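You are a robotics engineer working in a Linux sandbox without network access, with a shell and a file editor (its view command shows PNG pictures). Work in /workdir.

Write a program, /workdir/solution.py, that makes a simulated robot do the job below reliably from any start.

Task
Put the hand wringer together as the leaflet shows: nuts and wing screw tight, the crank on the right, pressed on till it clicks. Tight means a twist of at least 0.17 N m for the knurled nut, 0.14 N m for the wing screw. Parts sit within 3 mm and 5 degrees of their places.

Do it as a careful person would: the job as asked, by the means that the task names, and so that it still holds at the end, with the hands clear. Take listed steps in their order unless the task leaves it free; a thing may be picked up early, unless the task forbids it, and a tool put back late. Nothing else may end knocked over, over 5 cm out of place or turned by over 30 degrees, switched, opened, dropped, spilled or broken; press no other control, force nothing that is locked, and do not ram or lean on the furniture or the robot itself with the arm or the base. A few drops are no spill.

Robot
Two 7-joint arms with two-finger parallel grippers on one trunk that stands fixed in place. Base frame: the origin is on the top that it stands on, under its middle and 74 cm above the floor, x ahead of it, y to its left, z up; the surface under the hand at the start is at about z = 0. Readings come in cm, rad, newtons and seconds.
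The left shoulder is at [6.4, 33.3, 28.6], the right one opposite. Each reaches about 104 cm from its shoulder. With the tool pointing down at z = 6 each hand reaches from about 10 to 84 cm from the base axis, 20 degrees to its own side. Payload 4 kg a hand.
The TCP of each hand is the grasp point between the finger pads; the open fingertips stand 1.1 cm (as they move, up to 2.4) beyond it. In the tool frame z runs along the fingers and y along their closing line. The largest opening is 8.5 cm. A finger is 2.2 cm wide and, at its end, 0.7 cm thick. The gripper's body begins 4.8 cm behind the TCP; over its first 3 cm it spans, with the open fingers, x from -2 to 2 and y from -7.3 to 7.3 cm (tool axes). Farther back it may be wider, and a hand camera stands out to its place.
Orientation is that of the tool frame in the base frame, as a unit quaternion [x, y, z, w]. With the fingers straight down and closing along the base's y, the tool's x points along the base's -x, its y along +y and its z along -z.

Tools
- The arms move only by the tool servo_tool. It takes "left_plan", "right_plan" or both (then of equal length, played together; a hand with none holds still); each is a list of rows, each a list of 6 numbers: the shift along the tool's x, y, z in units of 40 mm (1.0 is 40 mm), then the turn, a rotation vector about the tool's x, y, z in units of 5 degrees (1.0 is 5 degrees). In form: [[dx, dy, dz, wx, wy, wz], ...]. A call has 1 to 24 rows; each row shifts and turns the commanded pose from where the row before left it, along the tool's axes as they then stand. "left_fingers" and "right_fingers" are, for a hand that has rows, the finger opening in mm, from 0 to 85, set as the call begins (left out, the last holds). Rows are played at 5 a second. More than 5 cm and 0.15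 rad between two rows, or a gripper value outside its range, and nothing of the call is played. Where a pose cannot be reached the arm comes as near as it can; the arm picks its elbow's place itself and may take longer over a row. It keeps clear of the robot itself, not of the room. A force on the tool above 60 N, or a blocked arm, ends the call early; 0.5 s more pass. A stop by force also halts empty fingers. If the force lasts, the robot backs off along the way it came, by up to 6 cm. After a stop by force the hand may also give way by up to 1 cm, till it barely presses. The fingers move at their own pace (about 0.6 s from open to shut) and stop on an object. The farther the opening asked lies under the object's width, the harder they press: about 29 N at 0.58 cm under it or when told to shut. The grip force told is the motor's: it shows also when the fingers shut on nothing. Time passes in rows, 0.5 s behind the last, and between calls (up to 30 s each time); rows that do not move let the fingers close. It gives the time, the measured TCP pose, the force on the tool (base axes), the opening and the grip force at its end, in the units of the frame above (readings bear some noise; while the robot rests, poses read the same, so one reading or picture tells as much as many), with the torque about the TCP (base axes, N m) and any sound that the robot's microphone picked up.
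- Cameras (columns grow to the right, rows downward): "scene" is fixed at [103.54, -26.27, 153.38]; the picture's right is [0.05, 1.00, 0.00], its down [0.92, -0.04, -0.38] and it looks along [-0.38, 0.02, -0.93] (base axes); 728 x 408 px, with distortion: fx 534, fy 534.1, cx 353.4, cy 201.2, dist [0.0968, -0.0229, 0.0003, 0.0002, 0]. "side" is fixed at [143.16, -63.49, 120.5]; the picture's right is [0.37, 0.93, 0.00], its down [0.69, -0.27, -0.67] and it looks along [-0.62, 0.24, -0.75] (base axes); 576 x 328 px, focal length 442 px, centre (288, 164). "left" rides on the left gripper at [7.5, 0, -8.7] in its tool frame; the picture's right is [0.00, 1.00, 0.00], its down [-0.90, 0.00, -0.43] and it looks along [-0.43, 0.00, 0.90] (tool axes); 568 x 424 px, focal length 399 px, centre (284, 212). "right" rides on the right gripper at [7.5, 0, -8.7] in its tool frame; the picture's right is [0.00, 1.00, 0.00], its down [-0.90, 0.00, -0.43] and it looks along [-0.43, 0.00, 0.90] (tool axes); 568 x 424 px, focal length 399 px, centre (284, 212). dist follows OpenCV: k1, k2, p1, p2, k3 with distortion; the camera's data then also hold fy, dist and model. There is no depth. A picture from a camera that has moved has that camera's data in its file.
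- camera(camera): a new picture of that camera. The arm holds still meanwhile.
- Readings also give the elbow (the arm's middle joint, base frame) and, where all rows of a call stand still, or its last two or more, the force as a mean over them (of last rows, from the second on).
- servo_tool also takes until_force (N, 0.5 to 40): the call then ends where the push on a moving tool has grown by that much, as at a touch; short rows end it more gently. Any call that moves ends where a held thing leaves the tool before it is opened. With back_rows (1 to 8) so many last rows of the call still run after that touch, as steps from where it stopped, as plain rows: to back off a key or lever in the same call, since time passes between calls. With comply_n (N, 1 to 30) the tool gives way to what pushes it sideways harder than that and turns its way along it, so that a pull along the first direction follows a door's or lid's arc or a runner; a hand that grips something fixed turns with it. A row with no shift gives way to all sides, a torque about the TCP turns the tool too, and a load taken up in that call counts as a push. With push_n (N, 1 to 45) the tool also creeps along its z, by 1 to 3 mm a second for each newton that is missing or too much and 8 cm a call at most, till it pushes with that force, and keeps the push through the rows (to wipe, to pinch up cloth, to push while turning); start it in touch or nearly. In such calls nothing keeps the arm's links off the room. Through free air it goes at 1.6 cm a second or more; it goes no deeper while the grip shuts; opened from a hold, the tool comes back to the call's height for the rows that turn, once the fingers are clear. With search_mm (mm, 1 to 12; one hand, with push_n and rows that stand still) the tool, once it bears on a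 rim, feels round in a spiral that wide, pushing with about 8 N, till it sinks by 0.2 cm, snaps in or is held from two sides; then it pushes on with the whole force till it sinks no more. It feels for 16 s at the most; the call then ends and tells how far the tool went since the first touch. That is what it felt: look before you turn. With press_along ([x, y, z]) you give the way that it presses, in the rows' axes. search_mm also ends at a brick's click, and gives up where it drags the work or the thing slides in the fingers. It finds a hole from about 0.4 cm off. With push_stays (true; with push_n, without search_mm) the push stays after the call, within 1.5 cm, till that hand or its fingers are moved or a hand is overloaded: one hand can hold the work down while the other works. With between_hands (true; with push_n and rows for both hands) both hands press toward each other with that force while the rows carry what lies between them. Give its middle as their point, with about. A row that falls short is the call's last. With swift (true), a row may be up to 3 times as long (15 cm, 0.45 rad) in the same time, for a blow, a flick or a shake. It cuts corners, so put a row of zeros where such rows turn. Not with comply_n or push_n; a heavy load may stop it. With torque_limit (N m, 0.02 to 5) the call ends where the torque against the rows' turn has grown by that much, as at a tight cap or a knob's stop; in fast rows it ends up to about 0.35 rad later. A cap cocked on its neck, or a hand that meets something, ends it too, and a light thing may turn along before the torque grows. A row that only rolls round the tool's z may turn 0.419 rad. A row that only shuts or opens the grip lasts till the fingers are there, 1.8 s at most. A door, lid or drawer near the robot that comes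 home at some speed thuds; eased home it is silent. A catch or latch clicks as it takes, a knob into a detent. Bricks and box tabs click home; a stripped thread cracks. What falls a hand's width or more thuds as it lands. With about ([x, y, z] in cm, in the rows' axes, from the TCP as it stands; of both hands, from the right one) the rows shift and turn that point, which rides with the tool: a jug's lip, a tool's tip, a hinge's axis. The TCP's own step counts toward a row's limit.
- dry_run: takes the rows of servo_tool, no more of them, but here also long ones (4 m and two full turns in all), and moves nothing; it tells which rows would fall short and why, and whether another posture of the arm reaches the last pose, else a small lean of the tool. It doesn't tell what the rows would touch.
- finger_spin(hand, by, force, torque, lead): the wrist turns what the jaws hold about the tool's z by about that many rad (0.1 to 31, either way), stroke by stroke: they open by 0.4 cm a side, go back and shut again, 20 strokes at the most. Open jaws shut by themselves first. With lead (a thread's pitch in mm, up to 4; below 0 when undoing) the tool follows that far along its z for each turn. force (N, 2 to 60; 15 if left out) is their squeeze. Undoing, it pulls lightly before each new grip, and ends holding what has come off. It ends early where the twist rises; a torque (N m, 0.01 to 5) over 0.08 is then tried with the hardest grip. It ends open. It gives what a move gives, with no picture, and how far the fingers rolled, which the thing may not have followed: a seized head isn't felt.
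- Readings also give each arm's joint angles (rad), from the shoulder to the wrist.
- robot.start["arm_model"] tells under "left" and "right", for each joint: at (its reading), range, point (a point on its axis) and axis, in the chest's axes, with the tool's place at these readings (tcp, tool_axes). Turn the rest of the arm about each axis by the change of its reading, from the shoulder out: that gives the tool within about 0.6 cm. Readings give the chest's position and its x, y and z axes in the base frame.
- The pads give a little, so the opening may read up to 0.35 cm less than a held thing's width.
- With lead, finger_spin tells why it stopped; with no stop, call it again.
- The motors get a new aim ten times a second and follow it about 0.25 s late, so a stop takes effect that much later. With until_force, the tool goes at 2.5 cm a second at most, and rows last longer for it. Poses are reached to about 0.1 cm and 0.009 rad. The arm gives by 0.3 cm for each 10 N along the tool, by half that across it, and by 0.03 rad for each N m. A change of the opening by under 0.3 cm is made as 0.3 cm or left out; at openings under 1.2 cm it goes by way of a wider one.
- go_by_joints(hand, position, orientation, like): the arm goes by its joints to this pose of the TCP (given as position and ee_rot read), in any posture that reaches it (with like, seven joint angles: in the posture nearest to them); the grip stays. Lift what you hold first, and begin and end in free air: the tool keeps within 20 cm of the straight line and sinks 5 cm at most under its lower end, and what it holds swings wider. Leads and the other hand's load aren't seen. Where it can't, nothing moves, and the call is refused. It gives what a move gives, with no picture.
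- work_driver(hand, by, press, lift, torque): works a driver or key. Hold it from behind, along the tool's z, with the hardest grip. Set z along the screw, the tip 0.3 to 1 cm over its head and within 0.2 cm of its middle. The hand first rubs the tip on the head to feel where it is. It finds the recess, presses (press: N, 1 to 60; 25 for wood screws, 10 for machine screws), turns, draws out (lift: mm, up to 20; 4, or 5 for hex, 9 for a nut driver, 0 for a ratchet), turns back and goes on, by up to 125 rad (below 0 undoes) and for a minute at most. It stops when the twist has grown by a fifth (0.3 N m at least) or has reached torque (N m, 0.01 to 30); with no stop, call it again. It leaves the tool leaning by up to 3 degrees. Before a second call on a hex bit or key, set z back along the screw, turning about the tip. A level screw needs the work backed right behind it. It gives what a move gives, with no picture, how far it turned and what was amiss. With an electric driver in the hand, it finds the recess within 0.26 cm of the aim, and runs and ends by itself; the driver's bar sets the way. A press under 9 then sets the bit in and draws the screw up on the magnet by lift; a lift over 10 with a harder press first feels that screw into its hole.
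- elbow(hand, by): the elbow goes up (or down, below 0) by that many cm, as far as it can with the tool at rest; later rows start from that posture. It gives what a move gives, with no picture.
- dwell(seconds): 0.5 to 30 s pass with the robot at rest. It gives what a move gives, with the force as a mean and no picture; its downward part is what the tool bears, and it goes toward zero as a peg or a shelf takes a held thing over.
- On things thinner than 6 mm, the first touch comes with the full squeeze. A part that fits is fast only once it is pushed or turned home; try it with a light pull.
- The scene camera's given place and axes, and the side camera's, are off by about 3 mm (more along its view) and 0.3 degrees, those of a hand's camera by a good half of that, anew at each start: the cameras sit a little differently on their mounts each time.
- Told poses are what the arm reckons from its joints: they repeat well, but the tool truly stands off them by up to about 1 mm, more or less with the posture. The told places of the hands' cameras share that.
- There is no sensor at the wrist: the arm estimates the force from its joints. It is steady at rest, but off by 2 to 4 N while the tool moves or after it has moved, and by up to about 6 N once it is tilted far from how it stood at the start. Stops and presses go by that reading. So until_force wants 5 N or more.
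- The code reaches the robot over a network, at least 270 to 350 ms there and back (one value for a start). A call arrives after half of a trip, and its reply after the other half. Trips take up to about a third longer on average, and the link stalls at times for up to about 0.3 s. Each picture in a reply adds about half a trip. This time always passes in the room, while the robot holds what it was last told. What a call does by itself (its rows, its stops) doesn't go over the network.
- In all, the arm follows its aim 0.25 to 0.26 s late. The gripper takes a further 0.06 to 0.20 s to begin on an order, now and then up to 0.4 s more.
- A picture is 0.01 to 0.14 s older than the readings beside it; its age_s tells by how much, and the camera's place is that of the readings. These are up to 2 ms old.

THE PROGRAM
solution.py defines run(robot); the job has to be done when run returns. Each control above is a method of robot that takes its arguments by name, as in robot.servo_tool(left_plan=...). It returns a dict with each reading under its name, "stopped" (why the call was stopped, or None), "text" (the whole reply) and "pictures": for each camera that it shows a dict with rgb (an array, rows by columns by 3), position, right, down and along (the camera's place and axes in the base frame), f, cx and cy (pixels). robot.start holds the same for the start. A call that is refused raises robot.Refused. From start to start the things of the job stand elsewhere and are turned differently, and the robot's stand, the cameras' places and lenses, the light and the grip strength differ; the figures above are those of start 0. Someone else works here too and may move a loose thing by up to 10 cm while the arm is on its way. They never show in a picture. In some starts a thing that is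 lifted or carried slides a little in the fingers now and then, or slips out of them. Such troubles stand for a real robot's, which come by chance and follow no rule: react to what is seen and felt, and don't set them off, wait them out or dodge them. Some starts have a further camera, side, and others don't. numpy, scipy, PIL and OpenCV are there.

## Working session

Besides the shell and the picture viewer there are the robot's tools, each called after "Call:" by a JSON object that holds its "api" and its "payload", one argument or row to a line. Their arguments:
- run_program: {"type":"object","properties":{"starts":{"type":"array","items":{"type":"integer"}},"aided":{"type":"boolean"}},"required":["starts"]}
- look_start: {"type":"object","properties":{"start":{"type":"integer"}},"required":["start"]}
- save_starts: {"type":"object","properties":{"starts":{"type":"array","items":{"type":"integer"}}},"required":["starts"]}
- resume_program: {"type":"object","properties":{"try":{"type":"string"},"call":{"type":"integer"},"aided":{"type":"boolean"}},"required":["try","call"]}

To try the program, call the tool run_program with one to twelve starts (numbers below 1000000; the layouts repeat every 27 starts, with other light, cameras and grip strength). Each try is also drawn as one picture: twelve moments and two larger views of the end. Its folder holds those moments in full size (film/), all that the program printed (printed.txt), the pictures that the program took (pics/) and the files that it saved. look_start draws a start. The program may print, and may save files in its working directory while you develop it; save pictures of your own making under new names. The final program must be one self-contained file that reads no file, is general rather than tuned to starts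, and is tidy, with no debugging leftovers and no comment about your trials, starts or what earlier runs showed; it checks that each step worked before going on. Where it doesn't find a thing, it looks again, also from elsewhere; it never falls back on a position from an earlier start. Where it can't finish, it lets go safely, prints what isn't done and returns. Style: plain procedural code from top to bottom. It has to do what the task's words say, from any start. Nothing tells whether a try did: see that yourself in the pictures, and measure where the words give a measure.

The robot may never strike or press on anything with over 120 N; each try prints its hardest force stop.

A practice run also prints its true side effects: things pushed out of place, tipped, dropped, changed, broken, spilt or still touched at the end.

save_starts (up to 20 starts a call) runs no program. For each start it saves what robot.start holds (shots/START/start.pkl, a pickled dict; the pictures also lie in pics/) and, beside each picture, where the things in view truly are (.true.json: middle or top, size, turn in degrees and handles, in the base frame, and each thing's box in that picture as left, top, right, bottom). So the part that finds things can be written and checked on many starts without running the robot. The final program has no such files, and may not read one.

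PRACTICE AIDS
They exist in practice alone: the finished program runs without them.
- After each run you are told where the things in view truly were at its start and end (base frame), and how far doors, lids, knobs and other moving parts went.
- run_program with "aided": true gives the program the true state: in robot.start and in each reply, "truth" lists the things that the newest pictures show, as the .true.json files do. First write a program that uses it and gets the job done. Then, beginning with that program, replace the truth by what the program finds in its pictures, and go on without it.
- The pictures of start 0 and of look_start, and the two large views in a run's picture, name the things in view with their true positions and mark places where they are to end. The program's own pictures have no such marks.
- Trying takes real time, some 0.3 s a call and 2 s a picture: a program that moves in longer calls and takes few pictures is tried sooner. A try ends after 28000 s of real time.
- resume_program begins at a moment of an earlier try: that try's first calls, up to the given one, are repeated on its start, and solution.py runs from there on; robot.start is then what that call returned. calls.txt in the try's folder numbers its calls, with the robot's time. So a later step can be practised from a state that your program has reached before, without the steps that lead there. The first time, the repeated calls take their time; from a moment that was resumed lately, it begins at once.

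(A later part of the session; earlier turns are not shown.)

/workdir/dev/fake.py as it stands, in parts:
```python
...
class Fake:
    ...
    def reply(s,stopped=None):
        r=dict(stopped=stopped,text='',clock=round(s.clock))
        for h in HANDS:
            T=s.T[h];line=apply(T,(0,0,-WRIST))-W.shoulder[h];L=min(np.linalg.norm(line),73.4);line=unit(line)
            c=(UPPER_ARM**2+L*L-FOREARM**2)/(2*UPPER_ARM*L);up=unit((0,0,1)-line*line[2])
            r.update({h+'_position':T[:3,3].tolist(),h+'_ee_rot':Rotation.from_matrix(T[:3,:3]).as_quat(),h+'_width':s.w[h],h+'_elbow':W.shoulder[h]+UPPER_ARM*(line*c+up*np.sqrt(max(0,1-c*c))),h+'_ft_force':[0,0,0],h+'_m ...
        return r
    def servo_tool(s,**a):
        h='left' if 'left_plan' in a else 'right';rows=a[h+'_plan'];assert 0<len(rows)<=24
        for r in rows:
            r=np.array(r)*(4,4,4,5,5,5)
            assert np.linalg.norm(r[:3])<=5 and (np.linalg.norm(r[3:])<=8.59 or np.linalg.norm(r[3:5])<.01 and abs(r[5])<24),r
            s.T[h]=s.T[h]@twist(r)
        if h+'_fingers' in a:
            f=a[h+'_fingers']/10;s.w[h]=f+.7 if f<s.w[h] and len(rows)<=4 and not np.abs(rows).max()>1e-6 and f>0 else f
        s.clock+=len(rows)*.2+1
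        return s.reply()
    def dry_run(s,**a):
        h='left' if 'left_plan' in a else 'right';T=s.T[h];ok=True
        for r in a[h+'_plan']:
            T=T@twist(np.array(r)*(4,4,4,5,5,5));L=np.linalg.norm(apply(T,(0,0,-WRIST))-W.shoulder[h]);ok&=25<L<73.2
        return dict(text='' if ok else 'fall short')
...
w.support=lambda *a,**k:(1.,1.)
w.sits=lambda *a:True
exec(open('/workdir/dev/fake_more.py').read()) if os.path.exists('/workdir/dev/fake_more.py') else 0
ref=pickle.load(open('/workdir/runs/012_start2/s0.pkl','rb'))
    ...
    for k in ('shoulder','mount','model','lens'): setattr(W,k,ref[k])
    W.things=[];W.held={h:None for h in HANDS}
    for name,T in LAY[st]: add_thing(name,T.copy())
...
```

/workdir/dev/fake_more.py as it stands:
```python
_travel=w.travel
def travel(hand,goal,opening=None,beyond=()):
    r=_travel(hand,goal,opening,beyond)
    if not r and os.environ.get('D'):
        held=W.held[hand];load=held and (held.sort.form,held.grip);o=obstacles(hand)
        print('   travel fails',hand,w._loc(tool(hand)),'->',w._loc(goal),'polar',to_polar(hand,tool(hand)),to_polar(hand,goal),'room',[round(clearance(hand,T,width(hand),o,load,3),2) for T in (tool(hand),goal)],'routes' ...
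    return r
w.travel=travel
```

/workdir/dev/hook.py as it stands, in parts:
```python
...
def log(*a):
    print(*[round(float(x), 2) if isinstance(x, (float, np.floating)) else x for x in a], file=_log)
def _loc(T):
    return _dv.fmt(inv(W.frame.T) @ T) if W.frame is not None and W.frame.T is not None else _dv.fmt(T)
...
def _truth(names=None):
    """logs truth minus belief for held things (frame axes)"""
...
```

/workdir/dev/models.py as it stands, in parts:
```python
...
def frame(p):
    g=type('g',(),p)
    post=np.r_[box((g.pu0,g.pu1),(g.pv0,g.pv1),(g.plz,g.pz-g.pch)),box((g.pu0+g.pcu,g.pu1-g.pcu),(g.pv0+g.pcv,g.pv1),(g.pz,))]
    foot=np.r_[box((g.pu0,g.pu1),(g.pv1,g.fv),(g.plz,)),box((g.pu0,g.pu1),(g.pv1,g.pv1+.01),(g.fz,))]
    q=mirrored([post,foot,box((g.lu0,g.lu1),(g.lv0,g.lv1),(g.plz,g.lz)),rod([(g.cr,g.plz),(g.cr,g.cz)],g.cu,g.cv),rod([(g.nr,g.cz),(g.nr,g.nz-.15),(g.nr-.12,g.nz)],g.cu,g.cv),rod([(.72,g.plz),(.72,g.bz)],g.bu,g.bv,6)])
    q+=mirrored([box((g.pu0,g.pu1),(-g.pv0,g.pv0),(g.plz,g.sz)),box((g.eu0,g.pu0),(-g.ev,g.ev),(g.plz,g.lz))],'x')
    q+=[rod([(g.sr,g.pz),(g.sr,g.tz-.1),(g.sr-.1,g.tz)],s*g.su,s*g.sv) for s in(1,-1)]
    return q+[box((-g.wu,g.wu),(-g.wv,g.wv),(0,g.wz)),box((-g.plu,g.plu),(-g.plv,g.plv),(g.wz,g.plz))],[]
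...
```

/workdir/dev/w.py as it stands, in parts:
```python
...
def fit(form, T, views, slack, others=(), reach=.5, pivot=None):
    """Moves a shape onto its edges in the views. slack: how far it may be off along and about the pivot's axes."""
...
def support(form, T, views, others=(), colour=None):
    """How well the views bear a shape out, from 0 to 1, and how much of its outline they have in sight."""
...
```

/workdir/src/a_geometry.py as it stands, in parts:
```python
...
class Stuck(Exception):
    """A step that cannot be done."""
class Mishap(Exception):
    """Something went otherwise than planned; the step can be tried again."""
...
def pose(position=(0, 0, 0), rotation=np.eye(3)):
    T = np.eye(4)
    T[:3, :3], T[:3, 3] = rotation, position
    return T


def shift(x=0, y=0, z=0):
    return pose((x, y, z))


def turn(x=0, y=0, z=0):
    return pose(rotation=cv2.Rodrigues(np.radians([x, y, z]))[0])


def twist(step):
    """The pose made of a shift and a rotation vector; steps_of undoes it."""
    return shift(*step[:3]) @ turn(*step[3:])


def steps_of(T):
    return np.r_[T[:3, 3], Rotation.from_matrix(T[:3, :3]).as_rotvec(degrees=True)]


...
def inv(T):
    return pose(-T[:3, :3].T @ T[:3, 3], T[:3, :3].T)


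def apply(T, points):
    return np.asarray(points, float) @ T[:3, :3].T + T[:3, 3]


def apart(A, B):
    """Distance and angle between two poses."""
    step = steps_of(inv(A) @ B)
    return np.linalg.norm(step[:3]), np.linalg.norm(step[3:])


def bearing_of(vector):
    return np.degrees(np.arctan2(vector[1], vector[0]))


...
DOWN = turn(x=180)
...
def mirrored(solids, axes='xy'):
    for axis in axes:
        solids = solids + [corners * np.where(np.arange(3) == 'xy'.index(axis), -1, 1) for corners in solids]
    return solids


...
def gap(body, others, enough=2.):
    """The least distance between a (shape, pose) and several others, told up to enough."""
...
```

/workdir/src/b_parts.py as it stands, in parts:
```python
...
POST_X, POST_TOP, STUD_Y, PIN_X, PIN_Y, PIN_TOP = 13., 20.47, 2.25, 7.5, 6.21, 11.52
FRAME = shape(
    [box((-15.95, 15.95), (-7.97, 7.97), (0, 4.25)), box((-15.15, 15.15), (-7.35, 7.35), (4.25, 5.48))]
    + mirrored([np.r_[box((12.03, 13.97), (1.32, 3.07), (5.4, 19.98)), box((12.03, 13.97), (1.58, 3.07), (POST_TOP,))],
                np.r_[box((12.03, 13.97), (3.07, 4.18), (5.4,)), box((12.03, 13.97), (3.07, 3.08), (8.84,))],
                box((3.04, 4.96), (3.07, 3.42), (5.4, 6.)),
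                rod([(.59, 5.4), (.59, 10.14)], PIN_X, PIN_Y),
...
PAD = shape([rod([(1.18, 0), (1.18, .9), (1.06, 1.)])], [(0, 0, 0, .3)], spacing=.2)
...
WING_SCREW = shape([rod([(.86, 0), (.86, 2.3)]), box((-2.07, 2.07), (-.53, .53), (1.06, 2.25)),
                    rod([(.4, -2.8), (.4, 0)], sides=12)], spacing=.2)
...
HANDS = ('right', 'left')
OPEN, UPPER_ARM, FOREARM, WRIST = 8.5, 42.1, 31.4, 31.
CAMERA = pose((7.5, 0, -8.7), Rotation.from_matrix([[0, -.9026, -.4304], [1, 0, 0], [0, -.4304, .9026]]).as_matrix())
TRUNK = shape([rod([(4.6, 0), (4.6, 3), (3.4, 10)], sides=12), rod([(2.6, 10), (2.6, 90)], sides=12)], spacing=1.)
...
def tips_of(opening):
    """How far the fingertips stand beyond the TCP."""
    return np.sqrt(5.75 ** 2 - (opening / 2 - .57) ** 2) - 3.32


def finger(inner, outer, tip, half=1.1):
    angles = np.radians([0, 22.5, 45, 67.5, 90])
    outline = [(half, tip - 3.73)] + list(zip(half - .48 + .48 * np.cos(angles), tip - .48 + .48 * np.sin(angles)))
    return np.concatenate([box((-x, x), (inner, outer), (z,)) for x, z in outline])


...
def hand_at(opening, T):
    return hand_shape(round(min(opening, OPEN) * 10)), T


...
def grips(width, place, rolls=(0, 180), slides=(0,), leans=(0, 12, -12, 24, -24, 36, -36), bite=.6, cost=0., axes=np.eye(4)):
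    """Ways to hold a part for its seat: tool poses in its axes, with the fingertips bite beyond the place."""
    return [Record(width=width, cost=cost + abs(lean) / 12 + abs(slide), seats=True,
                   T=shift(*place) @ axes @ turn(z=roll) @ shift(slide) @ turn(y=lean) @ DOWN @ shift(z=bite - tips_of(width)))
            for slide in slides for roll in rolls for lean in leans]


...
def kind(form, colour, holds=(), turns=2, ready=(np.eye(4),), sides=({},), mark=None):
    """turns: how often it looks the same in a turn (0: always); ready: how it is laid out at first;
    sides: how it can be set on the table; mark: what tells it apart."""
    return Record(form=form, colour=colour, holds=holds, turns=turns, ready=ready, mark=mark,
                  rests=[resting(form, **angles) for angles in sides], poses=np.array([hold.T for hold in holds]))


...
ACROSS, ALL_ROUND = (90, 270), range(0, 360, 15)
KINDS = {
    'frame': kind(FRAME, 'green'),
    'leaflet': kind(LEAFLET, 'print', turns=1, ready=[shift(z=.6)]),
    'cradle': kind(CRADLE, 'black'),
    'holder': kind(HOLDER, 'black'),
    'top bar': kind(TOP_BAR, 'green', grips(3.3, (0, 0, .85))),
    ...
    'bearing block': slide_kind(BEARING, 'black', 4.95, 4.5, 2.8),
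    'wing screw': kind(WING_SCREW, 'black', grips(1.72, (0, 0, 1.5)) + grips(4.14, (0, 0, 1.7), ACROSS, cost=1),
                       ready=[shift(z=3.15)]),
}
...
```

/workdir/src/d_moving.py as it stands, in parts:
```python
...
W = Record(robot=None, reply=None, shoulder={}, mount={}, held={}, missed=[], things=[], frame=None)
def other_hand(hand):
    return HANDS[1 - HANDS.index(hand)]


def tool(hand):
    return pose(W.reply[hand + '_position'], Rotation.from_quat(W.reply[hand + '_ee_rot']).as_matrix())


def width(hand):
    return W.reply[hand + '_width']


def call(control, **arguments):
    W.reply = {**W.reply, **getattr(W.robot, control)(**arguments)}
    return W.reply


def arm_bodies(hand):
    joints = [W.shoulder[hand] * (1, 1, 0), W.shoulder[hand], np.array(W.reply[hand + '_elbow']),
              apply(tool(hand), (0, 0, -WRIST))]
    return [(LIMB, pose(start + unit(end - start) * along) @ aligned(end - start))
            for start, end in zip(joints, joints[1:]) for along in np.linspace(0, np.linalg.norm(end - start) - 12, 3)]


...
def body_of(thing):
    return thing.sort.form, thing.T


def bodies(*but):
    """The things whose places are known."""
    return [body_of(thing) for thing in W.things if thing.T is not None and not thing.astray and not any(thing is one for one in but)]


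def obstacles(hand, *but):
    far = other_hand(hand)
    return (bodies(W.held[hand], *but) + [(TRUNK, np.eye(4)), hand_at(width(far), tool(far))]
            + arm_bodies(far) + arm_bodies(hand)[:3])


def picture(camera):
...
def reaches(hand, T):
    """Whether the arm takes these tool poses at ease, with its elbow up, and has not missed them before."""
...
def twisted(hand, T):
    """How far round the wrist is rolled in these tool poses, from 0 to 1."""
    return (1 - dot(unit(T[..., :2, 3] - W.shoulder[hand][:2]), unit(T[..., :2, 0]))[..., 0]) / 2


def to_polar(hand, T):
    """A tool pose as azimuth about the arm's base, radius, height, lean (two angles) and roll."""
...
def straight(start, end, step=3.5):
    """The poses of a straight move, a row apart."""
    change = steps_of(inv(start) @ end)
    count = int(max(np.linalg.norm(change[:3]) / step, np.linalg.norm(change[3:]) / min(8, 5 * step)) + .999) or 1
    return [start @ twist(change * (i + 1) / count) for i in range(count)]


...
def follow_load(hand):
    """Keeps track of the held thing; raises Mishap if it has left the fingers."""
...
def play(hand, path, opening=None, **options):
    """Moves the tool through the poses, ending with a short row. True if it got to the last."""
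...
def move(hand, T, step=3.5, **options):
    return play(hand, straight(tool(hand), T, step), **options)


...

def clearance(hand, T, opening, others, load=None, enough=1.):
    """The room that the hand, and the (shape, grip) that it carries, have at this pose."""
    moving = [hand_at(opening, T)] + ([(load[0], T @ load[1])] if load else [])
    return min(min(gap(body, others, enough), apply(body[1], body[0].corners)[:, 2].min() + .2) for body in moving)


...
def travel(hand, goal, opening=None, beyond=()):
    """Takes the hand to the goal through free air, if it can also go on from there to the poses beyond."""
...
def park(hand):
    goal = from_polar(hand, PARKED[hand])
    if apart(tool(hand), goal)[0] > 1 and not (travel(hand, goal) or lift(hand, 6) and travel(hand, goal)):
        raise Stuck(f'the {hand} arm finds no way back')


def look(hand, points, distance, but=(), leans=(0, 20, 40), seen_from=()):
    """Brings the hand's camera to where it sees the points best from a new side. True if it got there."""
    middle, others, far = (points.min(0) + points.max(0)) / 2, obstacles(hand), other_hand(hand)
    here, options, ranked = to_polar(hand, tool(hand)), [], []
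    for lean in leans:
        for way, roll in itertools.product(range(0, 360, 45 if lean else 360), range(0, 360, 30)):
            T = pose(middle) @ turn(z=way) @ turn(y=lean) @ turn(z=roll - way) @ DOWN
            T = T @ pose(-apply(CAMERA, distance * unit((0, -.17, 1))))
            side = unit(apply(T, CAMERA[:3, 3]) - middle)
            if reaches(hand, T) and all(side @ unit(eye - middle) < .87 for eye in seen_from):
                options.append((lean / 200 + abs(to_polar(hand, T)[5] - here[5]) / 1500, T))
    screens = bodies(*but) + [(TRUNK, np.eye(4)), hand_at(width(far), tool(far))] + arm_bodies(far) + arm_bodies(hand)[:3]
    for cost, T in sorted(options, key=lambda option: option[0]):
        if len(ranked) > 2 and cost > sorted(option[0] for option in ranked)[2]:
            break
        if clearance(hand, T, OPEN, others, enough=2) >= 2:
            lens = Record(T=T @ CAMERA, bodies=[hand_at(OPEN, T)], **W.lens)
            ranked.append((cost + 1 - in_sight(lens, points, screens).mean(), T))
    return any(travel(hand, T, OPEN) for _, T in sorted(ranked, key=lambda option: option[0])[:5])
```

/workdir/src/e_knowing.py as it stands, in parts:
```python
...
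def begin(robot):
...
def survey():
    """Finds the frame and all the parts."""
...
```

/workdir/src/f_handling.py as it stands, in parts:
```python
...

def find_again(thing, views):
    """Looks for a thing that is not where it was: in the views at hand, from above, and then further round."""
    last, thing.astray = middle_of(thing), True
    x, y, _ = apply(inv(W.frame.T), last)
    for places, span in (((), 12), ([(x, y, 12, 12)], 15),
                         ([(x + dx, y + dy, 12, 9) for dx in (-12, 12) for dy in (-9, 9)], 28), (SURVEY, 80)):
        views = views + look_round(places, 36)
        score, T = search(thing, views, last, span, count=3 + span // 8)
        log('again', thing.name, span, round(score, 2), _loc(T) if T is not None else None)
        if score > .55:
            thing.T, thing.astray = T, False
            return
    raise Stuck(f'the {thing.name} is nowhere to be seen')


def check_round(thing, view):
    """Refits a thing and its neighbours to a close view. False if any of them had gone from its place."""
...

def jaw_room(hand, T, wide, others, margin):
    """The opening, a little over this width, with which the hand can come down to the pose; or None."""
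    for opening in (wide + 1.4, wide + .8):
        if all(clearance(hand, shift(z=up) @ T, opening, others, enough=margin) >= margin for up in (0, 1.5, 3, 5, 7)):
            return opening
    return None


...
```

```bash
cd /workdir && git init -q 2>/dev/null; cat > .gitignore <<'E'
runs
shots
pics
v
start0
__pycache__
E
cat > src/f_planning.py <<'E'


# ---------------------------------------------------------------- choosing holds

UP = np.array([0., 0, 1])


def loose():
    return [thing for thing in W.things if not thing.fixed and thing.T is not None and thing.grip is None]


def alike(sort, T, turns=None):
    """The poses in which a part looks the same as in T."""
    return np.array([T @ turn(z=angle) for angle in np.arange(0, 360, 360 / (turns or sort.turns or 24))])


def standing_obstacles(thing):
    return bodies(thing) + [(TRUNK, np.eye(4))] + arm_bodies('left')[:3] + arm_bodies('right')[:3]


def effort(hand, T, back):
    """What it costs the hand to come to these tool poses from so far back; infinite where it cannot."""
    able = ((T[..., 2, 2] < -.45) & (T[..., 2, :] @ (10, 0, -8.2, 1) > 1)
            & reaches(hand, T) & reaches(hand, pose(back) @ T))
    return np.where(able, twisted(hand, T) + 3 * (1 + T[..., 2, 2]) + (hand == 'left') / 4, np.inf)


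def passes(T, way, distances, opening, others, margin):
    """Whether the hand has this much room at all those distances back from a pose."""
    return all(clearance(pose(way * back) @ T, opening, others, enough=margin) >= margin for back in distances)


def jaw_room(T, wide, body, others, margin):
    """The opening, a little over the body's width, with which the hand can come down to the pose; or None."""
    return next((opening for opening in (wide + 1.4, wide + .8)
                 if passes(T, UP, (0, 1.5, 3, 5, 7), opening, others, margin)
                 and passes(T, UP, (0, 1, 2, 4), opening, [body], .1)), None)


def plans(thing, start, goal):
    """The ways to take a thing from start to the goal in one hold, the better ones first."""
    holds, others, options, rooms = thing.sort.holds, standing_obstacles(thing), [], {}
    takes, ends = start @ thing.sort.poses, goal.poses[:, None] @ thing.sort.poses
    costs = np.array([hold.cost if hold.seats or not goal.seat else np.inf for hold in holds])
    for hand in HANDS:
        cost = costs + effort(hand, takes, 6 * UP) + effort(hand, ends, goal.hover * goal.way)
        options += [(cost[i, k], hand, i, k) for i, k in np.argwhere(cost < np.inf)]
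    for _, hand, i, k in sorted(options):
        wide, end = holds[k].width, tuple(ends[i, k].round(2).flat)
        if end not in rooms and rooms.get(k, True):
            rooms[end] = passes(ends[i, k], goal.way, np.linspace(goal.drop, goal.hover, 4), wide + .8, others, .12)
        if k not in rooms and rooms[end]:
            rooms[k] = jaw_room(takes[k], wide, (thing.sort.form, start), others, .3)
        if rooms.get(k) and rooms[end]:
            yield Record(thing=thing, hand=hand, hold=holds[k], target=goal.poses[i], goal=goal)


def places(thing, rests):
    """Goals on the table for a thing that rests so: with room round them, in reach of both hands, and near it."""
    form, others, chosen = thing.sort.form, standing_obstacles(thing), []
    spots = [W.frame.T @ shift(x, y) for x in np.arange(-40, 44, 3.) for y in np.arange(-24, 15, 3.)]
    spots = [spot for spot in spots if all(31 < np.linalg.norm((spot[:3, 3] - W.shoulder[hand])[:2]) < 68 for hand in HANDS)]
    for spot in sorted(spots, key=lambda spot: apart(spot, thing.T)[0] / 15 - gap((PAD, spot), others, 7)):
        if len(chosen) < 6 and all(apart(spot, one)[0] > 8 for one in chosen):
            chosen.append(spot)
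            for rest in rests:
                for yaw in range(0, 360 // (thing.sort.turns or 8) if rest[2, 2] > .99 else 360, 45):
                    T = spot @ turn(z=yaw) @ shift(*-apply(rest, form.middle)[:2]) @ rest
                    if gap((form, T), others, 1.5) >= 1.5 and apply(inv(W.frame.T) @ T, form.corners)[:, 1].min() > -28:
                        yield Record(poses=alike(thing.sort, T), way=UP, hover=3., drop=0., seat=False)


def as_it_lies(thing):
    return [thing.T] if apply(thing.T, thing.sort.form.corners)[:, 2].min() < .15 else []


def relays(thing, goal):
    """The first of several holds that bring a thing to the goal: it is set upright, or before that on its side."""
    goals = [goal]
    for rests in (thing.sort.rests[:1], thing.sort.rests[1:], as_it_lies(thing)):
        useful = (place for place in places(thing, rests) if any(any(plans(thing, place.poses[0], one)) for one in goals))
        layer = []
        for place in itertools.islice(useful, 10):
            layer.append(place)
            yield from plans(thing, thing.T, place)
        goals = layer or goals


def clearings(thing):
    """Holds that take one of a thing's close neighbours out of the way."""
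    gaps = [(gap(body_of(thing), [body_of(one)], 5), i) for i, one in enumerate(loose()) if one is not thing]
    for one in (loose()[i] for distance, i in sorted(gaps) if distance < 5):
        for place in itertools.islice(places(one, as_it_lies(one)), 6):
            yield from plans(one, one.T, place)
E
cat > src/g_handling.py <<'E'


# ---------------------------------------------------------------- picking up and putting down

def rest(hand, rows=3, **options):
    return play(hand, [tool(hand)] * rows, **options)


def ease(hand, T, way=UP):
    """Comes to a pose closely, from just short of it: the arm does not follow the very shortest moves."""
    return play(hand, straight(tool(hand), pose(.5 * way) @ T, 2) + [pose(.25 * way) @ T, T])


def feel(hand, T, force=7, step=.45):
    """Moves to the pose, or till the hand meets something. Returns how far short it stopped."""
    short = np.inf
    for _ in range(4):
        play(hand, straight(tool(hand), T, step), until_force=force)
        before, short = short, apart(tool(hand), T)[0]
        if short < .25 or short > before - .15:
            break
    return short


def withdraw(hand, by=5):
    """Draws the hand back, upward or along its fingers, whichever leaves it more room."""
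    others, ends = obstacles(hand), (shift(z=by) @ tool(hand), tool(hand) @ shift(z=-by))
    rooms = [sum(clearance(T, width(hand), others, enough=.3) for T in straight(tool(hand), end, by / 5.5)) for end in ends]
    move(hand, ends[np.argmax(rooms)], 1.2)


def in_hand(hand, views, tool_pose):
    """Refits the held thing, which counts as having slid only if that fits clearly better. Returns its support."""
    follow_load(hand)
    thing = W.held[hand]
    form, others, pivot = thing.sort.form, bodies(thing), tool_pose @ shift(z=tips_of(thing.width) - .6)
    slack = (.07, 0, .06 if len(views) > 1 else .015, 0, 1. if form.radius > 3.6 else .15, 0)
    best = fit(form, tool_pose @ thing.grip, views, slack, others, .25, pivot)
    score = steady = support(form, best, views, others)[0]
    for x, z, angle in [(0, 0, 0)] + list(itertools.product((-.5, .5), (0, .6), (-30 / form.radius, 30 / form.radius))):
        T = pivot @ shift(x, 0, z) @ turn(y=angle) @ inv(pivot) @ tool_pose @ thing.grip
        for reach in (.6, .25):
            T = fit(form, T, views, (.3, 0, .3, 0, 5, 0), others, reach, pivot)
        slid = support(form, T, views, others)[0]
        if slid > max(score, steady + .14 / len(views)):
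            best, score = T, slid
        if score > .68:
            break
    log('  in hand', len(views), steady, score, steps_of(inv(pivot) @ best @ inv(thing.grip) @ inv(tool_pose) @ pivot).round(2)[[0, 2, 4]])
    thing.grip = inv(tool_pose) @ best
    thing.T = tool(hand) @ thing.grip
    return score


def pick(plan):
    """Takes a thing up in the planned hold. False if the hand cannot get there."""
    thing, hand, hold = plan.thing, plan.hand, plan.hold
    park(other_hand(hand))
    hover = shift(z=6) @ thing.T @ hold.T
    if not travel(hand, hover, OPEN if thing.sort.form.radius > 5 else min(OPEN, hold.width + 3.5), [thing.T @ hold.T]):
        return False
    if not check_round(thing, picture(hand)):
        raise Mishap(f'something has been moved near the {thing.name}')
    goal = thing.T @ hold.T
    opening = jaw_room(goal, hold.width, body_of(thing), obstacles(hand, thing), .2)
    if not opening:
        W.missed.append((hand, hover))
        return False
    over = apply(thing.T, thing.sort.form.corners)[:, 2].max() + 1 - apply(goal, (0, 0, 2.4))[2]
    move(hand, shift(z=np.clip(over, 2.5, 5.5)) @ goal, 2, opening=opening)
    if feel(hand, goal) > .3:
        raise Mishap(f'the fingers met something over the {thing.name}')
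    rest(hand, opening=max(hold.width - .7, 0))
    if abs(width(hand) - hold.width + .1) > .4:
        rest(hand, opening=opening)
        thing.astray = True
        raise Mishap(f'the fingers did not close on the {thing.name}')
    rise = max(4, backing(thing.sort, thing.T, UP, bodies(thing), .25, 12) + 1.5)
    thing.grip = twist(steps_of(inv(tool(hand)) @ goal) * (1, 0, 1, 0, 1, 0)) @ inv(hold.T)
    thing.width, W.held[hand] = hold.width, thing
    if feel(hand, shift(z=rise) @ goal, 20) > 1:
        let_go(hand)
        thing.astray = True
        raise Mishap(f'the {thing.name} does not come up')
    return True


def let_go(hand, wider=.8):
    thing, W.held[hand] = W.held[hand], None
    thing.grip = None
    rest(hand, opening=thing.width + wider)


def put_down(hand, targets=()):
    """Sets the held thing on the table: at one of the targets, or else wherever there is room."""
    thing = W.held[hand]
    park(other_hand(hand))
    for target in itertools.chain(targets, (T for place in places(thing, thing.sort.rests) for T in place.poses)):
        goal = target @ inv(thing.grip)
        if (effort(hand, goal, 3 * UP) < np.inf and passes(goal, UP, (.2, 2), thing.width + 1.2, obstacles(hand), .1)
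                and travel(hand, shift(z=3) @ goal, beyond=[goal])):
            break
    else:
        raise Stuck(f'there is no room to put the {thing.name} down')
    in_hand(hand, [picture(hand)], tool(hand))
    goal = target @ inv(thing.grip)
    move(hand, shift(z=1.2) @ goal, 1.5)
    short = feel(hand, shift(z=-.3) @ goal, 5, .2)
    log('  put down', _loc(target), short)
    let_go(hand, 1.2)
    thing.T, thing.astray = target, short > .8
    withdraw(hand, 6)
    if thing.astray:
        raise Mishap(f'the {thing.name} has come down on something')


def fetch(name, goal):
    """Takes up a part of that name so that it can go to the goal, after setting it down elsewhere if need be."""
    for _ in range(25):
        things = [thing for thing in loose() if thing.name == name]
        plan = next(itertools.chain(*[plans(thing, thing.T, goal) for thing in things],
                                    *[relays(thing, goal) for thing in things], *map(clearings, things)), None)
        if not plan:
            break
        log('plan' if plan.goal is goal else 'relay', plan.thing.name, plan.hand, plan.hold.cost, _loc(plan.thing.T @ plan.hold.T))
        if pick(plan):
            if plan.goal is goal:
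                return plan
            put_down(plan.hand, [plan.target])
    raise Stuck(f'the {name} cannot be taken up')
E
cat > src/h_fitting.py <<'E'


# ---------------------------------------------------------------- putting parts in

def on_frame(camera):
    """A picture whose camera's place is corrected by how it shows the frame."""
    view = picture(camera)
    seen = W.frame.T
    for reach in (.5, .2):
        seen = fit(FRAME, seen, [view], (.12, .12, .12, .15, .15, .15), bodies(W.frame), reach, view.T)
    view.offset = W.frame.T @ inv(seen)
    log('  on frame', camera, np.round(support(FRAME, seen, [view], bodies(W.frame)), 2), steps_of(inv(W.frame.T @ shift(z=15)) @ seen @ shift(z=15)).round(2))
    view.T = view.offset @ view.T
    view.bodies = [(form, view.offset @ T) for form, T in view.bodies]
    return view


def backing(sort, T, way, others, room, most=16):
    """How far back along the way a part has to go from this pose before it has that much room for good."""
    return next((back for back in np.arange(most, 0, -.2) if gap((sort.form, pose(way * back) @ T), others, room) < room), 0)


def carry(hand, goal, end):
    """Brings the held part to the goal: low over the table to the frame's side, up, and slowly across."""
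    thing, others = W.held[hand], obstacles(hand)
    load, start = (thing.sort.form, thing.grip), tool(hand)[:3, 3] - goal[:3, 3]
    sink = max(0, apply(goal @ thing.grip, thing.sort.form.corners)[:, 2].min() - 5.5)
    room = clearance(goal, width(hand), others, load) - .1
    sides = [apply(W.frame.T[:3, :3] @ np.eye(3, 4), (0, 0, 0)) + (W.frame.T @ turn(z=angle))[:3, 0] * distance
             for angle in range(0, 360, 45) for distance in range(7, 26, 3)]
    for side in sorted(sides, key=lambda side: np.linalg.norm(side) + .3 * np.linalg.norm((start - side)[:2])):
        high, low = pose(side) @ goal, pose(side - sink * UP) @ goal
        if (reaches(hand, low) and reaches(hand, high)
                and all(clearance(T, width(hand), others, load, 1.5) >= 1.5 for T in straight(high, low)[::-1])
                and all(clearance(T, width(hand), others, load) >= min(.8, room + .15 * apart(T, goal)[0])
                        for T in straight(high, goal, 1))
                and travel(hand, low, beyond=[high, goal, end])):
            move(hand, high, 2.8)
            if thing.sort.form.radius > 5:
                target = goal @ thing.grip
                in_hand(hand, [picture(hand)], tool(hand))
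                goal = target @ inv(thing.grip)
            if feel(hand, goal, 9) < .5:
                return True
            move(hand, high, 1.5)
            return False
    return travel(hand, goal, beyond=[end])


def watch(hand, seat, back):
    """Brings the other hand's camera to where it sees the held part and its seat. Returns the cameras that do."""
    thing, form = W.held[hand], W.held[hand].sort.form
    points = form.inner[np.abs(form.inner[:, 0]) >= .6 * form.high[0]] if form.radius > 5 else form.inner[:24]
    points = np.r_[apply(seat, points), apply(pose(back) @ seat, points)]
    swept = [hand_at(thing.width + 1, pose(by) @ seat @ inv(thing.grip)) for by in (0 * UP, 6 * UP)]
    if look(other_hand(hand), points, 26 + 1.1 * form.radius, [thing], (45, 58), [apply(tool(hand), CAMERA[:3, 3])], swept):
        return [hand, other_hand(hand)]
    return [hand]


def take_aim(hand, seat, cameras):
    """Looks at the held part and the frame together. Returns the tool's pose that brings the part to its seat."""
    thing, views = W.held[hand], [on_frame(camera) for camera in cameras]
    if in_hand(hand, views, views[0].offset @ tool(hand)) < .35:
        raise Mishap(f'the {thing.name} lies askew in the fingers')
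    return inv(views[0].offset) @ seat @ inv(thing.grip)


def guide_in(name, seat, drop=0., axis=2, turns=None):
    """Fetches a part, brings it into its seat along that axis of its own, and lets go of it at most drop cm short.

    Returns the part and the cameras that have it in view."""
    sort, way = KINDS[name], seat[:3, axis]
    built = [body_of(thing) for thing in W.things if thing.fixed]
    entry = backing(sort, seat, way, built, .3) + .6
    hover = max(entry, backing(sort, seat, way, built, .9) + .3, (PIN_TOP + 1 - seat[2, 3]) * way[2])
    plan = fetch(name, Record(poses=alike(sort, seat, turns), way=way, hover=hover, drop=drop, seat=True))
    thing, hand, seat = plan.thing, plan.hand, plan.target
    goal = seat @ inv(thing.grip)
    if not carry(hand, pose(hover * way) @ goal, pose(drop * way) @ goal):
        W.missed.append((hand, pose(hover * way) @ goal))
        raise Mishap(f'there is no way to carry the {name} in this hold')
    cameras = watch(hand, seat, entry * way)
    log('  entry', entry, 'hover', hover, cameras)
    for x, y in ((0, 0), (0, 0), (.12, 0), (-.12, 0), (0, .12), (0, -.12)):
        for back in (hover, entry, entry, entry):
            goal = take_aim(hand, pose(np.delete(W.frame.T[:3, :3], axis, 1) @ (x, y)) @ seat, cameras)
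            error = steps_of(inv(tool(hand) @ thing.grip) @ pose(back * way) @ goal @ thing.grip)
            off = np.linalg.norm(np.delete(error[:3], axis)) + np.radians(np.linalg.norm(error[3:])) * min(sort.form.radius, 6)
            log('  error', error.round(2), off)
            if off > .12:
                ease(hand, pose(back * way) @ goal, way)
            elif back == entry:
                break
            if back > entry and feel(hand, pose(entry * way) @ goal) > .3:
                break
        stop = next((back for back in np.arange(0, drop + .5, .15)
                     if passes(goal, way, [back], thing.width + .8, obstacles(hand), .1)), None)
        short = np.inf if stop is None else feel(hand, pose((stop - .15) * way) @ goal, 7, .3)
        log('  stop', stop, 'short', short)
        if short < .38:
            let_go(hand)
            thing.T = seat
            withdraw(hand)
            return thing, cameras
        move(hand, pose(hover * way) @ goal, 1)
    raise Mishap(f'the {name} does not go in')


def sits(thing, seat, cameras, way=UP):
    """Whether a part shows in its seat, to these cameras as they stand or from better places."""
    form, others, eyes = thing.sort.form, bodies(thing), []
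    seat = min(alike(thing.sort, seat), key=lambda T: apart(T, thing.T)[1])
    views = [on_frame(camera) for camera in cameras]
    for _ in range(3):
        T = fit(form, seat, views, (.08, .08, .06, .5, .5, .7), others, .25)
        score, in_view = support(form, T, views, others)
        short = max(support(form, pose(back * way) @ T, views, others)[0] for back in (.5, .8, 1.2))
        log('  sits', thing.name, score, in_view, 'short', short, _loc(T))
        _truth([thing.name])
        if in_view > .4 and score > max(.5, short + .08):
            thing.T = T
            return True
        if not look('right', apply(seat, form.inner), 17 + 1.5 * form.radius, [thing], (0, 20, 40, 55), eyes):
            break
        views.append(on_frame('right'))
        eyes.append(views[-1].T[:3, 3])
    return False


def lying_at(name, seat, depth=.25):
    """The loose part of that name that is in the seat already, or up to depth short of it; if there is one."""
    for thing in loose():
        steps = [steps_of(inv(T) @ thing.T) for T in alike(thing.sort, seat, 24 if depth > .25 else None)]
        if thing.name == name and any(np.hypot(*step[:2]) < .35 and -.25 < step[2] < depth and np.linalg.norm(step[3:]) < 9
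                                      for step in steps):
            return thing
    return None


def confirm(thing, seat, cameras=(), way=UP):
    if not sits(thing, seat, cameras, way):
        thing.astray = True
        raise Mishap(f'the {thing.name} does not sit in its place')


def put_in(name, seat, drop=0., on='frame'):
    """Lowers a part into its seat, which is given in the axes of the part that it goes on."""
    seat = next(thing for thing in W.things if thing.name == on).T @ seat
    thing = lying_at(name, seat)
    if not thing:
        thing, cameras = guide_in(name, seat, drop)
        confirm(thing, seat, cameras)
    thing.fixed = True


# ---------------------------------------------------------------- threads

def come_over(thing, T, opening, rolls):
    """Lowers an open hand round a part that stands on its thread, fingertips to the origin of T. Returns the hand."""
    options = [(effort(hand, goal, 6 * UP), hand, roll) for hand in HANDS for roll in rolls
               for goal in [T @ turn(z=roll) @ DOWN @ shift(z=-tips_of(opening - 1.2))]]
    for cost, hand, roll in sorted(options):
        goal = T @ turn(z=roll) @ DOWN @ shift(z=-tips_of(opening - 1.2))
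        if cost < np.inf:
            park(other_hand(hand))
            if travel(hand, shift(z=6) @ goal, opening, [goal]):
                goal = inv(on_frame(hand).offset) @ goal
                ease(hand, shift(z=4.5) @ goal)
                if feel(hand, goal) < .3:
                    return hand
                thing.astray = True
                raise Mishap(f'the fingers met something over the {thing.name}')
    raise Stuck(f'the {thing.name} cannot be reached from above')


def spin(hand, angle, torque):
    """Turns what is between the fingers clockwise. True if the twist rose to the torque."""
    return 'rose to the torque' in call('finger_spin', hand=hand, by=np.radians(angle), torque=torque)['text']


def screw_nut(end):
    seat = W.frame.T @ shift(end * POST_X, end * STUD_Y, POST_TOP + 1.18)
    thing = lying_at('knurled nut', seat, 1.)
    if not thing:
        thing, cameras = guide_in('knurled nut', shift(z=.67) @ seat)
        confirm(thing, shift(z=.67) @ seat, cameras)
    hand = come_over(thing, shift(z=.5) @ seat, 3.7, range(0, 360, 30))
    tight = any(spin(hand, 1700, .26) for _ in range(5))
    withdraw(hand)
    confirm(thing, seat, [hand])
    if not tight:
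        raise Mishap('a nut does not get tight')
    thing.fixed = True


def roll(hand, angle, rate=20, **options):
    rows = int(abs(angle) / rate) + 1
    return not call('servo_tool', **{hand + '_plan': [[0, 0, 0, 0, 0, angle / rows / 5]] * rows}, **options)['stopped']


def screw_wings():
    seat = W.frame.T @ shift(z=22.5)
    thing = lying_at('wing screw', seat, 3.)
    if not thing:
        thing, cameras = guide_in('wing screw', shift(z=2.4) @ seat, turns=24)
        confirm(thing, thing.T, cameras)
    seat = seat @ turn(z=bearing_of((inv(seat) @ thing.T)[:3, 0]))
    hand = come_over(thing, shift(z=.8) @ seat, 5.4, ACROSS)
    for _ in range(70):
        rest(hand, opening=3.44)
        if not roll(hand, to_polar(hand, tool(hand))[5] + 100, 12, torque_limit=.1) and spin(hand, 30, .22):
            break
        rest(hand, opening=5.4)
        roll(hand, -180)
    else:
        raise Stuck('the wing screw does not get tight')
    thing.T = seat @ turn(z=bearing_of((inv(seat) @ tool(hand))[:3, 1]))
    withdraw(hand)
    confirm(thing, thing.T, [hand])
    thing.fixed = True


# ---------------------------------------------------------------- the boards and the crank

def press(thing, point, way, forces):
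    """Presses on a point of a thing with the shut fingertips, against the way, harder and harder. True at a click."""
    tips, options = np.concatenate(mirrored([finger(0, .68, tips_of(0))], 'y')), []
    for side, lean, angle in itertools.product(range(0, 360, 15), (15, 30, 45, 60), (0, 180)):
        T = turn(z=side) @ turn(y=lean) @ turn(z=angle) @ DOWN
        if T[:3, 2] @ way < -.6:
            depths = apply(T, tips) @ way
            T = pose(point - apply(T, tips)[depths < depths.min() + .05].mean(0)) @ T
            options += [(effort(hand, T, 2 * way) + 4 * abs(T[:3, 1] @ way), hand, T) for hand in HANDS]
    for cost, hand, T in sorted(options, key=lambda option: option[0]):
        if cost < np.inf and passes(T, way, (-.6, 0, 2), 0, standing_obstacles(thing), .5):
            park(other_hand(hand))
            if travel(hand, pose(2 * way) @ T, 0, [T]):
                break
    else:
        raise Stuck(f'the {thing.name} cannot be reached for pressing')
    T = inv(on_frame(hand).offset) @ T
    ease(hand, pose(1.5 * way) @ T, way)
    feel(hand, pose(-1.5 * way) @ T, 5, .3)
    clicked = False
    for force in forces:
        clicked = clicked or 'click' in call('servo_tool', **{hand + '_plan': [[0] * 6] * 10}, push_n=force,
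                                             press_along=(-way @ tool(hand)[:3, :3]).tolist())['text']
    move(hand, pose(2 * way) @ T, 1)
    return clicked


def lay_board(side):
    """The hand would meet the bars, so the board comes leaning outward, and levels as it slides down its pins."""
    seat = W.frame.T @ shift(0, side * PIN_Y, 10.14)
    thing = lying_at('feed board', seat)
    if not thing:
        thing, cameras = guide_in('feed board', shift(z=PIN_TOP - 10.14) @ seat @ turn(x=-side * BOARD_LEAN) @ shift(z=-.4))
        if not sits(thing, seat, cameras):
            press(thing, apply(thing.T, (0, 0, 1.1)), UP, [8])
            confirm(thing, seat)
    thing.fixed = True


def press_crank():
    seat = W.frame.T @ shift(15., 0, 9.75) @ turn(x=-90)
    way = seat[:3, 0]
    thing, cameras = guide_in('crank', pose(.7 * way) @ seat, axis=0)
    if not press(thing, apply(thing.T, (2.61, 0, 0)), way, (15, 25, 35, 45)):
        raise Stuck('the crank does not click')
    confirm(thing, seat, (), way)
    thing.fixed = True


BOARD_LEAN = 21
E
cat > src/z_run.py <<'E'


# ---------------------------------------------------------------- the job

def regroup():
    """After a mishap: sets down what the hands still hold, draws them clear and finds what has gone astray."""
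    for hand in HANDS:
        if W.held[hand]:
            put_down(hand)
        elif clearance(tool(hand), width(hand), bodies(), enough=2.5) < 2.5:
            withdraw(hand)
    for thing in W.things:
        if thing.astray:
            find_again(thing, [])


def attempt(step, *arguments):
    W.missed, trouble = [], None
    for _ in range(12):
        try:
            if trouble:
                regroup()
            return step(*arguments)
        except Mishap as mishap:
            log('MISHAP', mishap)
            trouble = mishap
    raise Stuck(trouble)


ENDS = (-1, 1)
STEPS = ([(put_in, 'drip pan', shift(z=5.48))]
         + [(put_in, 'bearing block', shift(end * POST_X, 0, 7.86), 4) for end in ENDS]
         + [(put_in, 'long roller', shift(z=9.75)), (put_in, 'short roller', shift(z=13.35))]
         + [(put_in, 'pressure block', shift(end * POST_X, 0, 13.78), 2.5) for end in ENDS]
         + [(put_in, 'spring', shift(end * POST_X, 0, 15.56), .6) for end in ENDS]
         + [(put_in, 'pressure bar', shift(z=17.76)), (put_in, 'thrust pad', shift(z=.9), 0., 'pressure bar'),
            (put_in, 'top bar', shift(z=POST_TOP))]
         + [(screw_nut, end) for end in ENDS] + [(screw_wings,)] + [(lay_board, side) for side in ENDS] + [(press_crank,)])


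def run(robot):
    begin(robot)
    survey()
    for step in STEPS:
        attempt(*step)
E
python3 - <<'E'
import re
old=open('/workdir/src/f_handling.py').read()
keep=old[old.index('def find_again'):old.index('def jaw_room')].rstrip()+'\n'
open('/workdir/src/e_knowing.py','a').write('\n\n'+keep)
import os; os.remove('/workdir/src/f_handling.py')
p='/workdir/src/d_moving.py';s=open(p).read()
s=s.replace('def clearance(hand, T,','def clearance(T,').replace('clearance(hand, T,','clearance(T,')
s=s.replace("leans=(0, 20, 40), seen_from=()):","leans=(0, 20, 40), seen_from=(), keep_off=()):")
s=s.replace("obstacles(hand), other_hand(hand)\n    here","obstacles(hand) + list(keep_off), other_hand(hand)\n    here")
open(p,'w').write(s)
p='/workdir/src/h_fitting.py';s=open(p).read()
s=s.replace("""    sides = [apply(W.frame.T[:3, :3] @ np.eye(3, 4), (0, 0, 0)) + (W.frame.T @ turn(z=angle))[:3, 0] * distance
             for angle in range(0, 360, 45) for distance in range(7, 26, 3)]""","""    sides = [(W.frame.T @ turn(z=angle))[:3, 0] * distance for angle in range(0, 360, 45) for distance in range(7, 26, 3)]""")
open(p,'w').write(s)
p='/workdir/src/b_parts.py';s=open(p).read()
s=s.replace("""    'wing screw': kind(WING_SCREW, 'black', grips(1.72, (0, 0, 1.5)) + grips(4.14, (0, 0, 1.7), ACROSS, cost=1),
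                       ready=[shift(z=3.15)]),""","""    'wing screw': kind(WING_SCREW, 'black', grips(1.72, (0, 0, 1.5))
                       + grips(4.14, (0, 0, 1.7), ACROSS, leans=range(-48, 49, 12), cost=1), 2, [shift(z=3.15)], (dict(x=90),)),""")
open(p,'w').write(s)
p='/workdir/dev/fake.py';s=open(p).read()
s=s.replace("    def dry_run(s,**a):","    def finger_spin(s,**a):\n        s.w[a['hand']]+=1.2;return {**s.reply(),'text':'rose to the torque'}\n    def dry_run(s,**a):")
s=s.replace("        s.clock+=len(rows)*.2+1\n        return s.reply()","        s.clock+=len(rows)*.2+1\n        return {**s.reply('torque' if 'torque_limit' in a else None),'text':'click'}")
s=s.replace("and f>0 else f","else f").replace("s.w[h]=f+.7 if","s.w[h]=(f+.7 if f else .58) if")
s=s.replace("w.sits=lambda *a:True","def _sits(thing,seat,*a):\n    thing.T=seat;return True\nw.sits=_sits\nw._truth=lambda *a:0")
s=s.replace("W.things=[];","W.missed=[];W.things=[];")
open(p,'w').write(s)
p='/workdir/dev/fake_more.py';s=open(p).read()
s=s.replace('clearance(hand,T','clearance(T');open(p,'w').write(s)
E
dev/build.sh x_a && cd dev && V=1 D=1 timeout 500 python3 fake.py 20 2>&1 | grep -v "error\|in hand" | cut -c1-200 | head -90
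```

```text
===== 0 ('drip pan',)
plan drip pan right 0.0 [ 35.96 -21.55   2.34] [180.   0.  -9.]
  entry 1.400000000000054 hover 7.039999999999999 ['right', 'left']
  stop 0.0 short 1.7763568394002505e-15
===== 1 ('bearing block',)
plan bearing block right 2.0 [20.58 10.34  6.56] [180.  24. -81.]
  entry 13.400000000000011 hover 15.900000000000002 ['right', 'left']
  stop 4.05 short 0.0
===== 2 ('bearing block',)
plan bearing block left 0.0 [ 9.51 12.96  6.71] [-180.    0.  119.]
   travel fails right [-6.43 22.52 42.  ] [-180.    0. -175.] -> [24.08  9.86 31.31] [135.   0. -45.] polar [-40.  29.  42.   0.   0.  -0.] [ 51.09  15.27  31.31 -35.01 -28.27  38.91] room [3, 3] rout
  entry 13.400000000000011 hover 15.900000000000002 ['left', 'right']
  stop 3.5999999999999996 short 7.32410687763558e-15
===== 3 ('long roller',)
plan long roller right 0.0 [-27.01 -13.17   3.4 ] [180.   0. 180.]
  entry 6.200000000000037 hover 13.300000000000011 ['right', 'left']
  stop 0.0 short 1.7763568394002505e-15
===== 4 ('short roller',)
plan short roller right 1.0 [  9.23 -13.24   3.37] [180. -12. 180.]
  entry 2.60000000000005 hover 9.700000000000024 ['right', 'left']
  stop 0.0 short 2.9790409838967277e-15
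===== 5 ('pressure block',)
plan pressure block right 1.0 [29.54  2.89  2.82] [ 180.   12. -122.]
  entry 7.400000000000032 hover 10.100000000000023 ['right', 'left']
  stop 1.7999999999999998 short 2.845291731937278e-14
===== 6 ('pressure block',)
relay pressure block right 4.0 [20.39  0.6   2.76] [180.  12. -21.]
  put down [ 23. -24.   0.] [0. 0. 0.] 5.102196573270515e-15
plan pressure block right 0.0 [ 23.   -24.     2.86] [180.   0. -90.]
  entry 7.400000000000032 hover 10.100000000000023 ['right', 'left']
  stop 1.5 short 0.0
===== 7 ('spring',)
plan spring right 1.0 [37.18  0.1   3.38] [180.  12. -64.]
  entry 2.000000000000052 hover 5.500000000000038 ['right', 'left']
  stop 0.0 short 1.497443529182562e-14
===== 8 ('spring',)
plan spring left 0.0 [36.73 12.75  3.42] [180.   0. 134.]
  entry 2.000000000000052 hover 5.500000000000038 ['left', 'right']
  stop 0.0 short 0.0
===== 9 ('pressure bar',)
plan pressure bar right 0.0 [  0.11 -22.89   2.52] [-180.    0. -179.]
  entry 3.6000000000000463 hover 6.100000000000036 ['right', 'left']
  stop 0.0 short 7.105427357601002e-15
===== 10 ('thrust pad',)
plan thrust pad right 1.0 [22.41 -5.72  2.61] [-180.   12.  -96.]
  entry 1.400000000000054 hover 1.700000000000052 ['right', 'left']
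  stop 0.0 short 1.464821375527116e-14
===== 11 ('top bar',)
plan top bar right 1.0 [-31.35 -23.45   2.54] [-180.  -12. -179.]
  entry 3.0000000000000484 hover 3.300000000000046 ['right', 'left']
  stop 0.0 short 5.617333549722722e-15
===== 12 (-1,)
plan knurled nut right 3.0 [29.43 16.58  2.55] [180.  36. -59.]
  entry 1.2000000000000548 hover 1.5000000000000526 ['right', 'left']
  stop 0.0 short 8.881784197001252e-15
===== 13 (1,)
plan knurled nut right 0.0 [41.47 -7.97  2.89] [180.   0. -53.]
  entry 1.2000000000000548 hover 1.5000000000000526 ['right', 'left']
  stop 0.0 short 0.0
===== 14 ()
plan wing screw left 2.0 [40.24  6.88  6.32] [180.  24. 180.]
  entry 1.2000000000000548 hover 1.5000000000000526 ['left', 'right']
  stop 0.0 short 7.105427357601002e-15
===== 15 (-1,)
plan feed board right 0.0 [-32.63  -5.14   2.31] [ 180.    0. -172.]
  entry 1.2000000000000548 hover 1.5000000000000526 ['right', 'left']
  stop 0.0 short 1.7607451142963812e-14
===== 16 (1,)
plan feed board right 0.0 [-32.92   4.33   2.31] [180.   0. 176.]
  entry 1.2000000000000548 hover 1.5000000000000526 ['right', 'left']
  stop 0.0 short 1.9860273225978185e-15
===== 17 ()
20 step 17 Stuck('the crank cannot be taken up') sim 884 pics 95 cpu 19 []
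```

```bash
cd /workdir/dev && cat > t10.py <<'E'
import sys; sys.argv=['x','20']
exec(open('fake.py').read())
th=next(t for t in W.things if t.name=='crank')
print(w._loc(th.T))
seat = W.frame.T @ shift(15.7, 0, 9.75) @ turn(x=-90);way=seat[:3,0]
others=standing_obstacles(th)
built = [body_of(thing) for thing in W.things if thing.fixed]
print(backing(th.sort,seat,way,built,.3),backing(th.sort,seat,way,built,.9))
for h in th.sort.holds:
    T=seat@h.T;P=th.T@h.T
    names=[(t.name,round(gap(hand_at(1.38,T),[body_of(t)]),2)) for t in W.things if t is not th and gap(hand_at(1.38,T),[body_of(t)])<.5]
    print(h.cost.__round__(1),w._loc(T),[float(np.round(effort(k,T,2*way),1)) for k in HANDS],names,'take',[float(np.round(effort(k,P,6*UP),1)) for k in HANDS],jaw_room(P,.58,body_of(th),others,.3)) if T[2,2]<0 else 0
E
python3 t10.py 2>&1 | cut -c1-220
```

```text
20 step 17 Stuck('the crank cannot be taken up') sim 884 pics 95 cpu 17 ['r:pressure block']
[27.97 -7.52  0.97] [180.     0.    21.75]
1.2000000000000526 1.8000000000000504
4.9 [17.99 -1.84  8.41] [180. -60.  90.] [inf, 2.1] [('frame', np.float64(0.06)), ('long roller', np.float64(0.49))] take [inf, 0.8] None
5.7 [17.99 -1.63  8.71] [-180.  -50.   90.] [inf, 1.6] [('frame', np.float64(-0.19)), ('bearing block', np.float64(0.25)), ('long roller', np.float64(0.25))] take [inf, 1.1] None
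6.6 [17.99 -1.36  8.98] [180. -40.  90.] [inf, 1.3] [('frame', np.float64(-0.62)), ('bearing block', np.float64(-0.18)), ('long roller', np.float64(-0.04))] take [inf, inf] None
4.9 [17.99 -1.84  8.41] [180.  60. -90.] [1.5, 2.4] [('frame', np.float64(0.06)), ('long roller', np.float64(0.49))] take [inf, inf] None
5.7 [17.99 -1.63  8.71] [180.  50. -90.] [1.1, 2.0] [('frame', np.float64(-0.19)), ('bearing block', np.float64(0.25)), ('long roller', np.float64(0.25))] take [inf, inf] None
6.6 [17.99 -1.36  8.98] [180.  40. -90.] [0.7, 1.6] [('frame', np.float64(-0.62)), ('bearing block', np.float64(-0.18)), ('long roller', np.float64(-0.04))] take [inf, inf] None
5.5 [17.99 -1.84  7.81] [180. -60.  90.] [inf, inf] [('frame', np.float64(0.11))] take [inf, 0.8] 1.98
6.3 [17.99 -1.63  8.11] [-180.  -50.   90.] [inf, 1.6] [('frame', np.float64(-0.27)), ('bearing block', np.float64(0.25))] take [inf, 1.1] 1.98
7.2 [17.99 -1.36  8.38] [180. -40.  90.] [inf, 1.3] [('frame', np.float64(-0.67)), ('bearing block', np.float64(-0.18)), ('long roller', np.float64(0.34))] take [inf, inf] None
5.5 [17.99 -1.84  7.81] [180.  60. -90.] [1.5, 2.4] [('frame', np.float64(0.11))] take [inf, inf] 1.98
6.3 [17.99 -1.63  8.11] [180.  50. -90.] [1.1, 2.0] [('frame', np.float64(-0.27)), ('bearing block', np.float64(0.25))] take [inf, inf] 1.98
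7.2 [17.99 -1.36  8.38] [180.  40. -90.] [0.7, 1.6] [('frame', np.float64(-0.67)), ('bearing block', np.float64(-0.18)), ('long roller', np.float64(0.34))] take [inf, inf] None
6.1 [17.99 -1.84  7.21] [180. -60.  90.] [inf, inf] [('frame', np.float64(0.05))] take [inf, 0.8] 1.98
6.9 [17.99 -1.63  7.51] [-180.  -50.   90.] [inf, 1.6] [('frame', np.float64(-0.19)), ('bearing block', np.float64(0.25))] take [inf, 1.1] 1.98
7.8 [17.99 -1.36  7.78] [180. -40.  90.] [inf, 1.3] [('frame', np.float64(-0.62)), ('bearing block', np.float64(-0.18)), ('long roller', np.float64(0.33))] take [inf, inf] None
6.1 [17.99 -1.84  7.21] [180.  60. -90.] [1.5, 2.4] [('frame', np.float64(0.05))] take [inf, inf] 1.98
6.9 [17.99 -1.63  7.51] [180.  50. -90.] [1.1, 2.0] [('frame', np.float64(-0.19)), ('bearing block', np.float64(0.25))] take [inf, inf] 1.98
7.8 [17.99 -1.36  7.78] [180.  40. -90.] [0.7, 1.6] [('frame', np.float64(-0.62)), ('bearing block', np.float64(-0.18)), ('long roller', np.float64(0.33))] take [inf, inf] None
```

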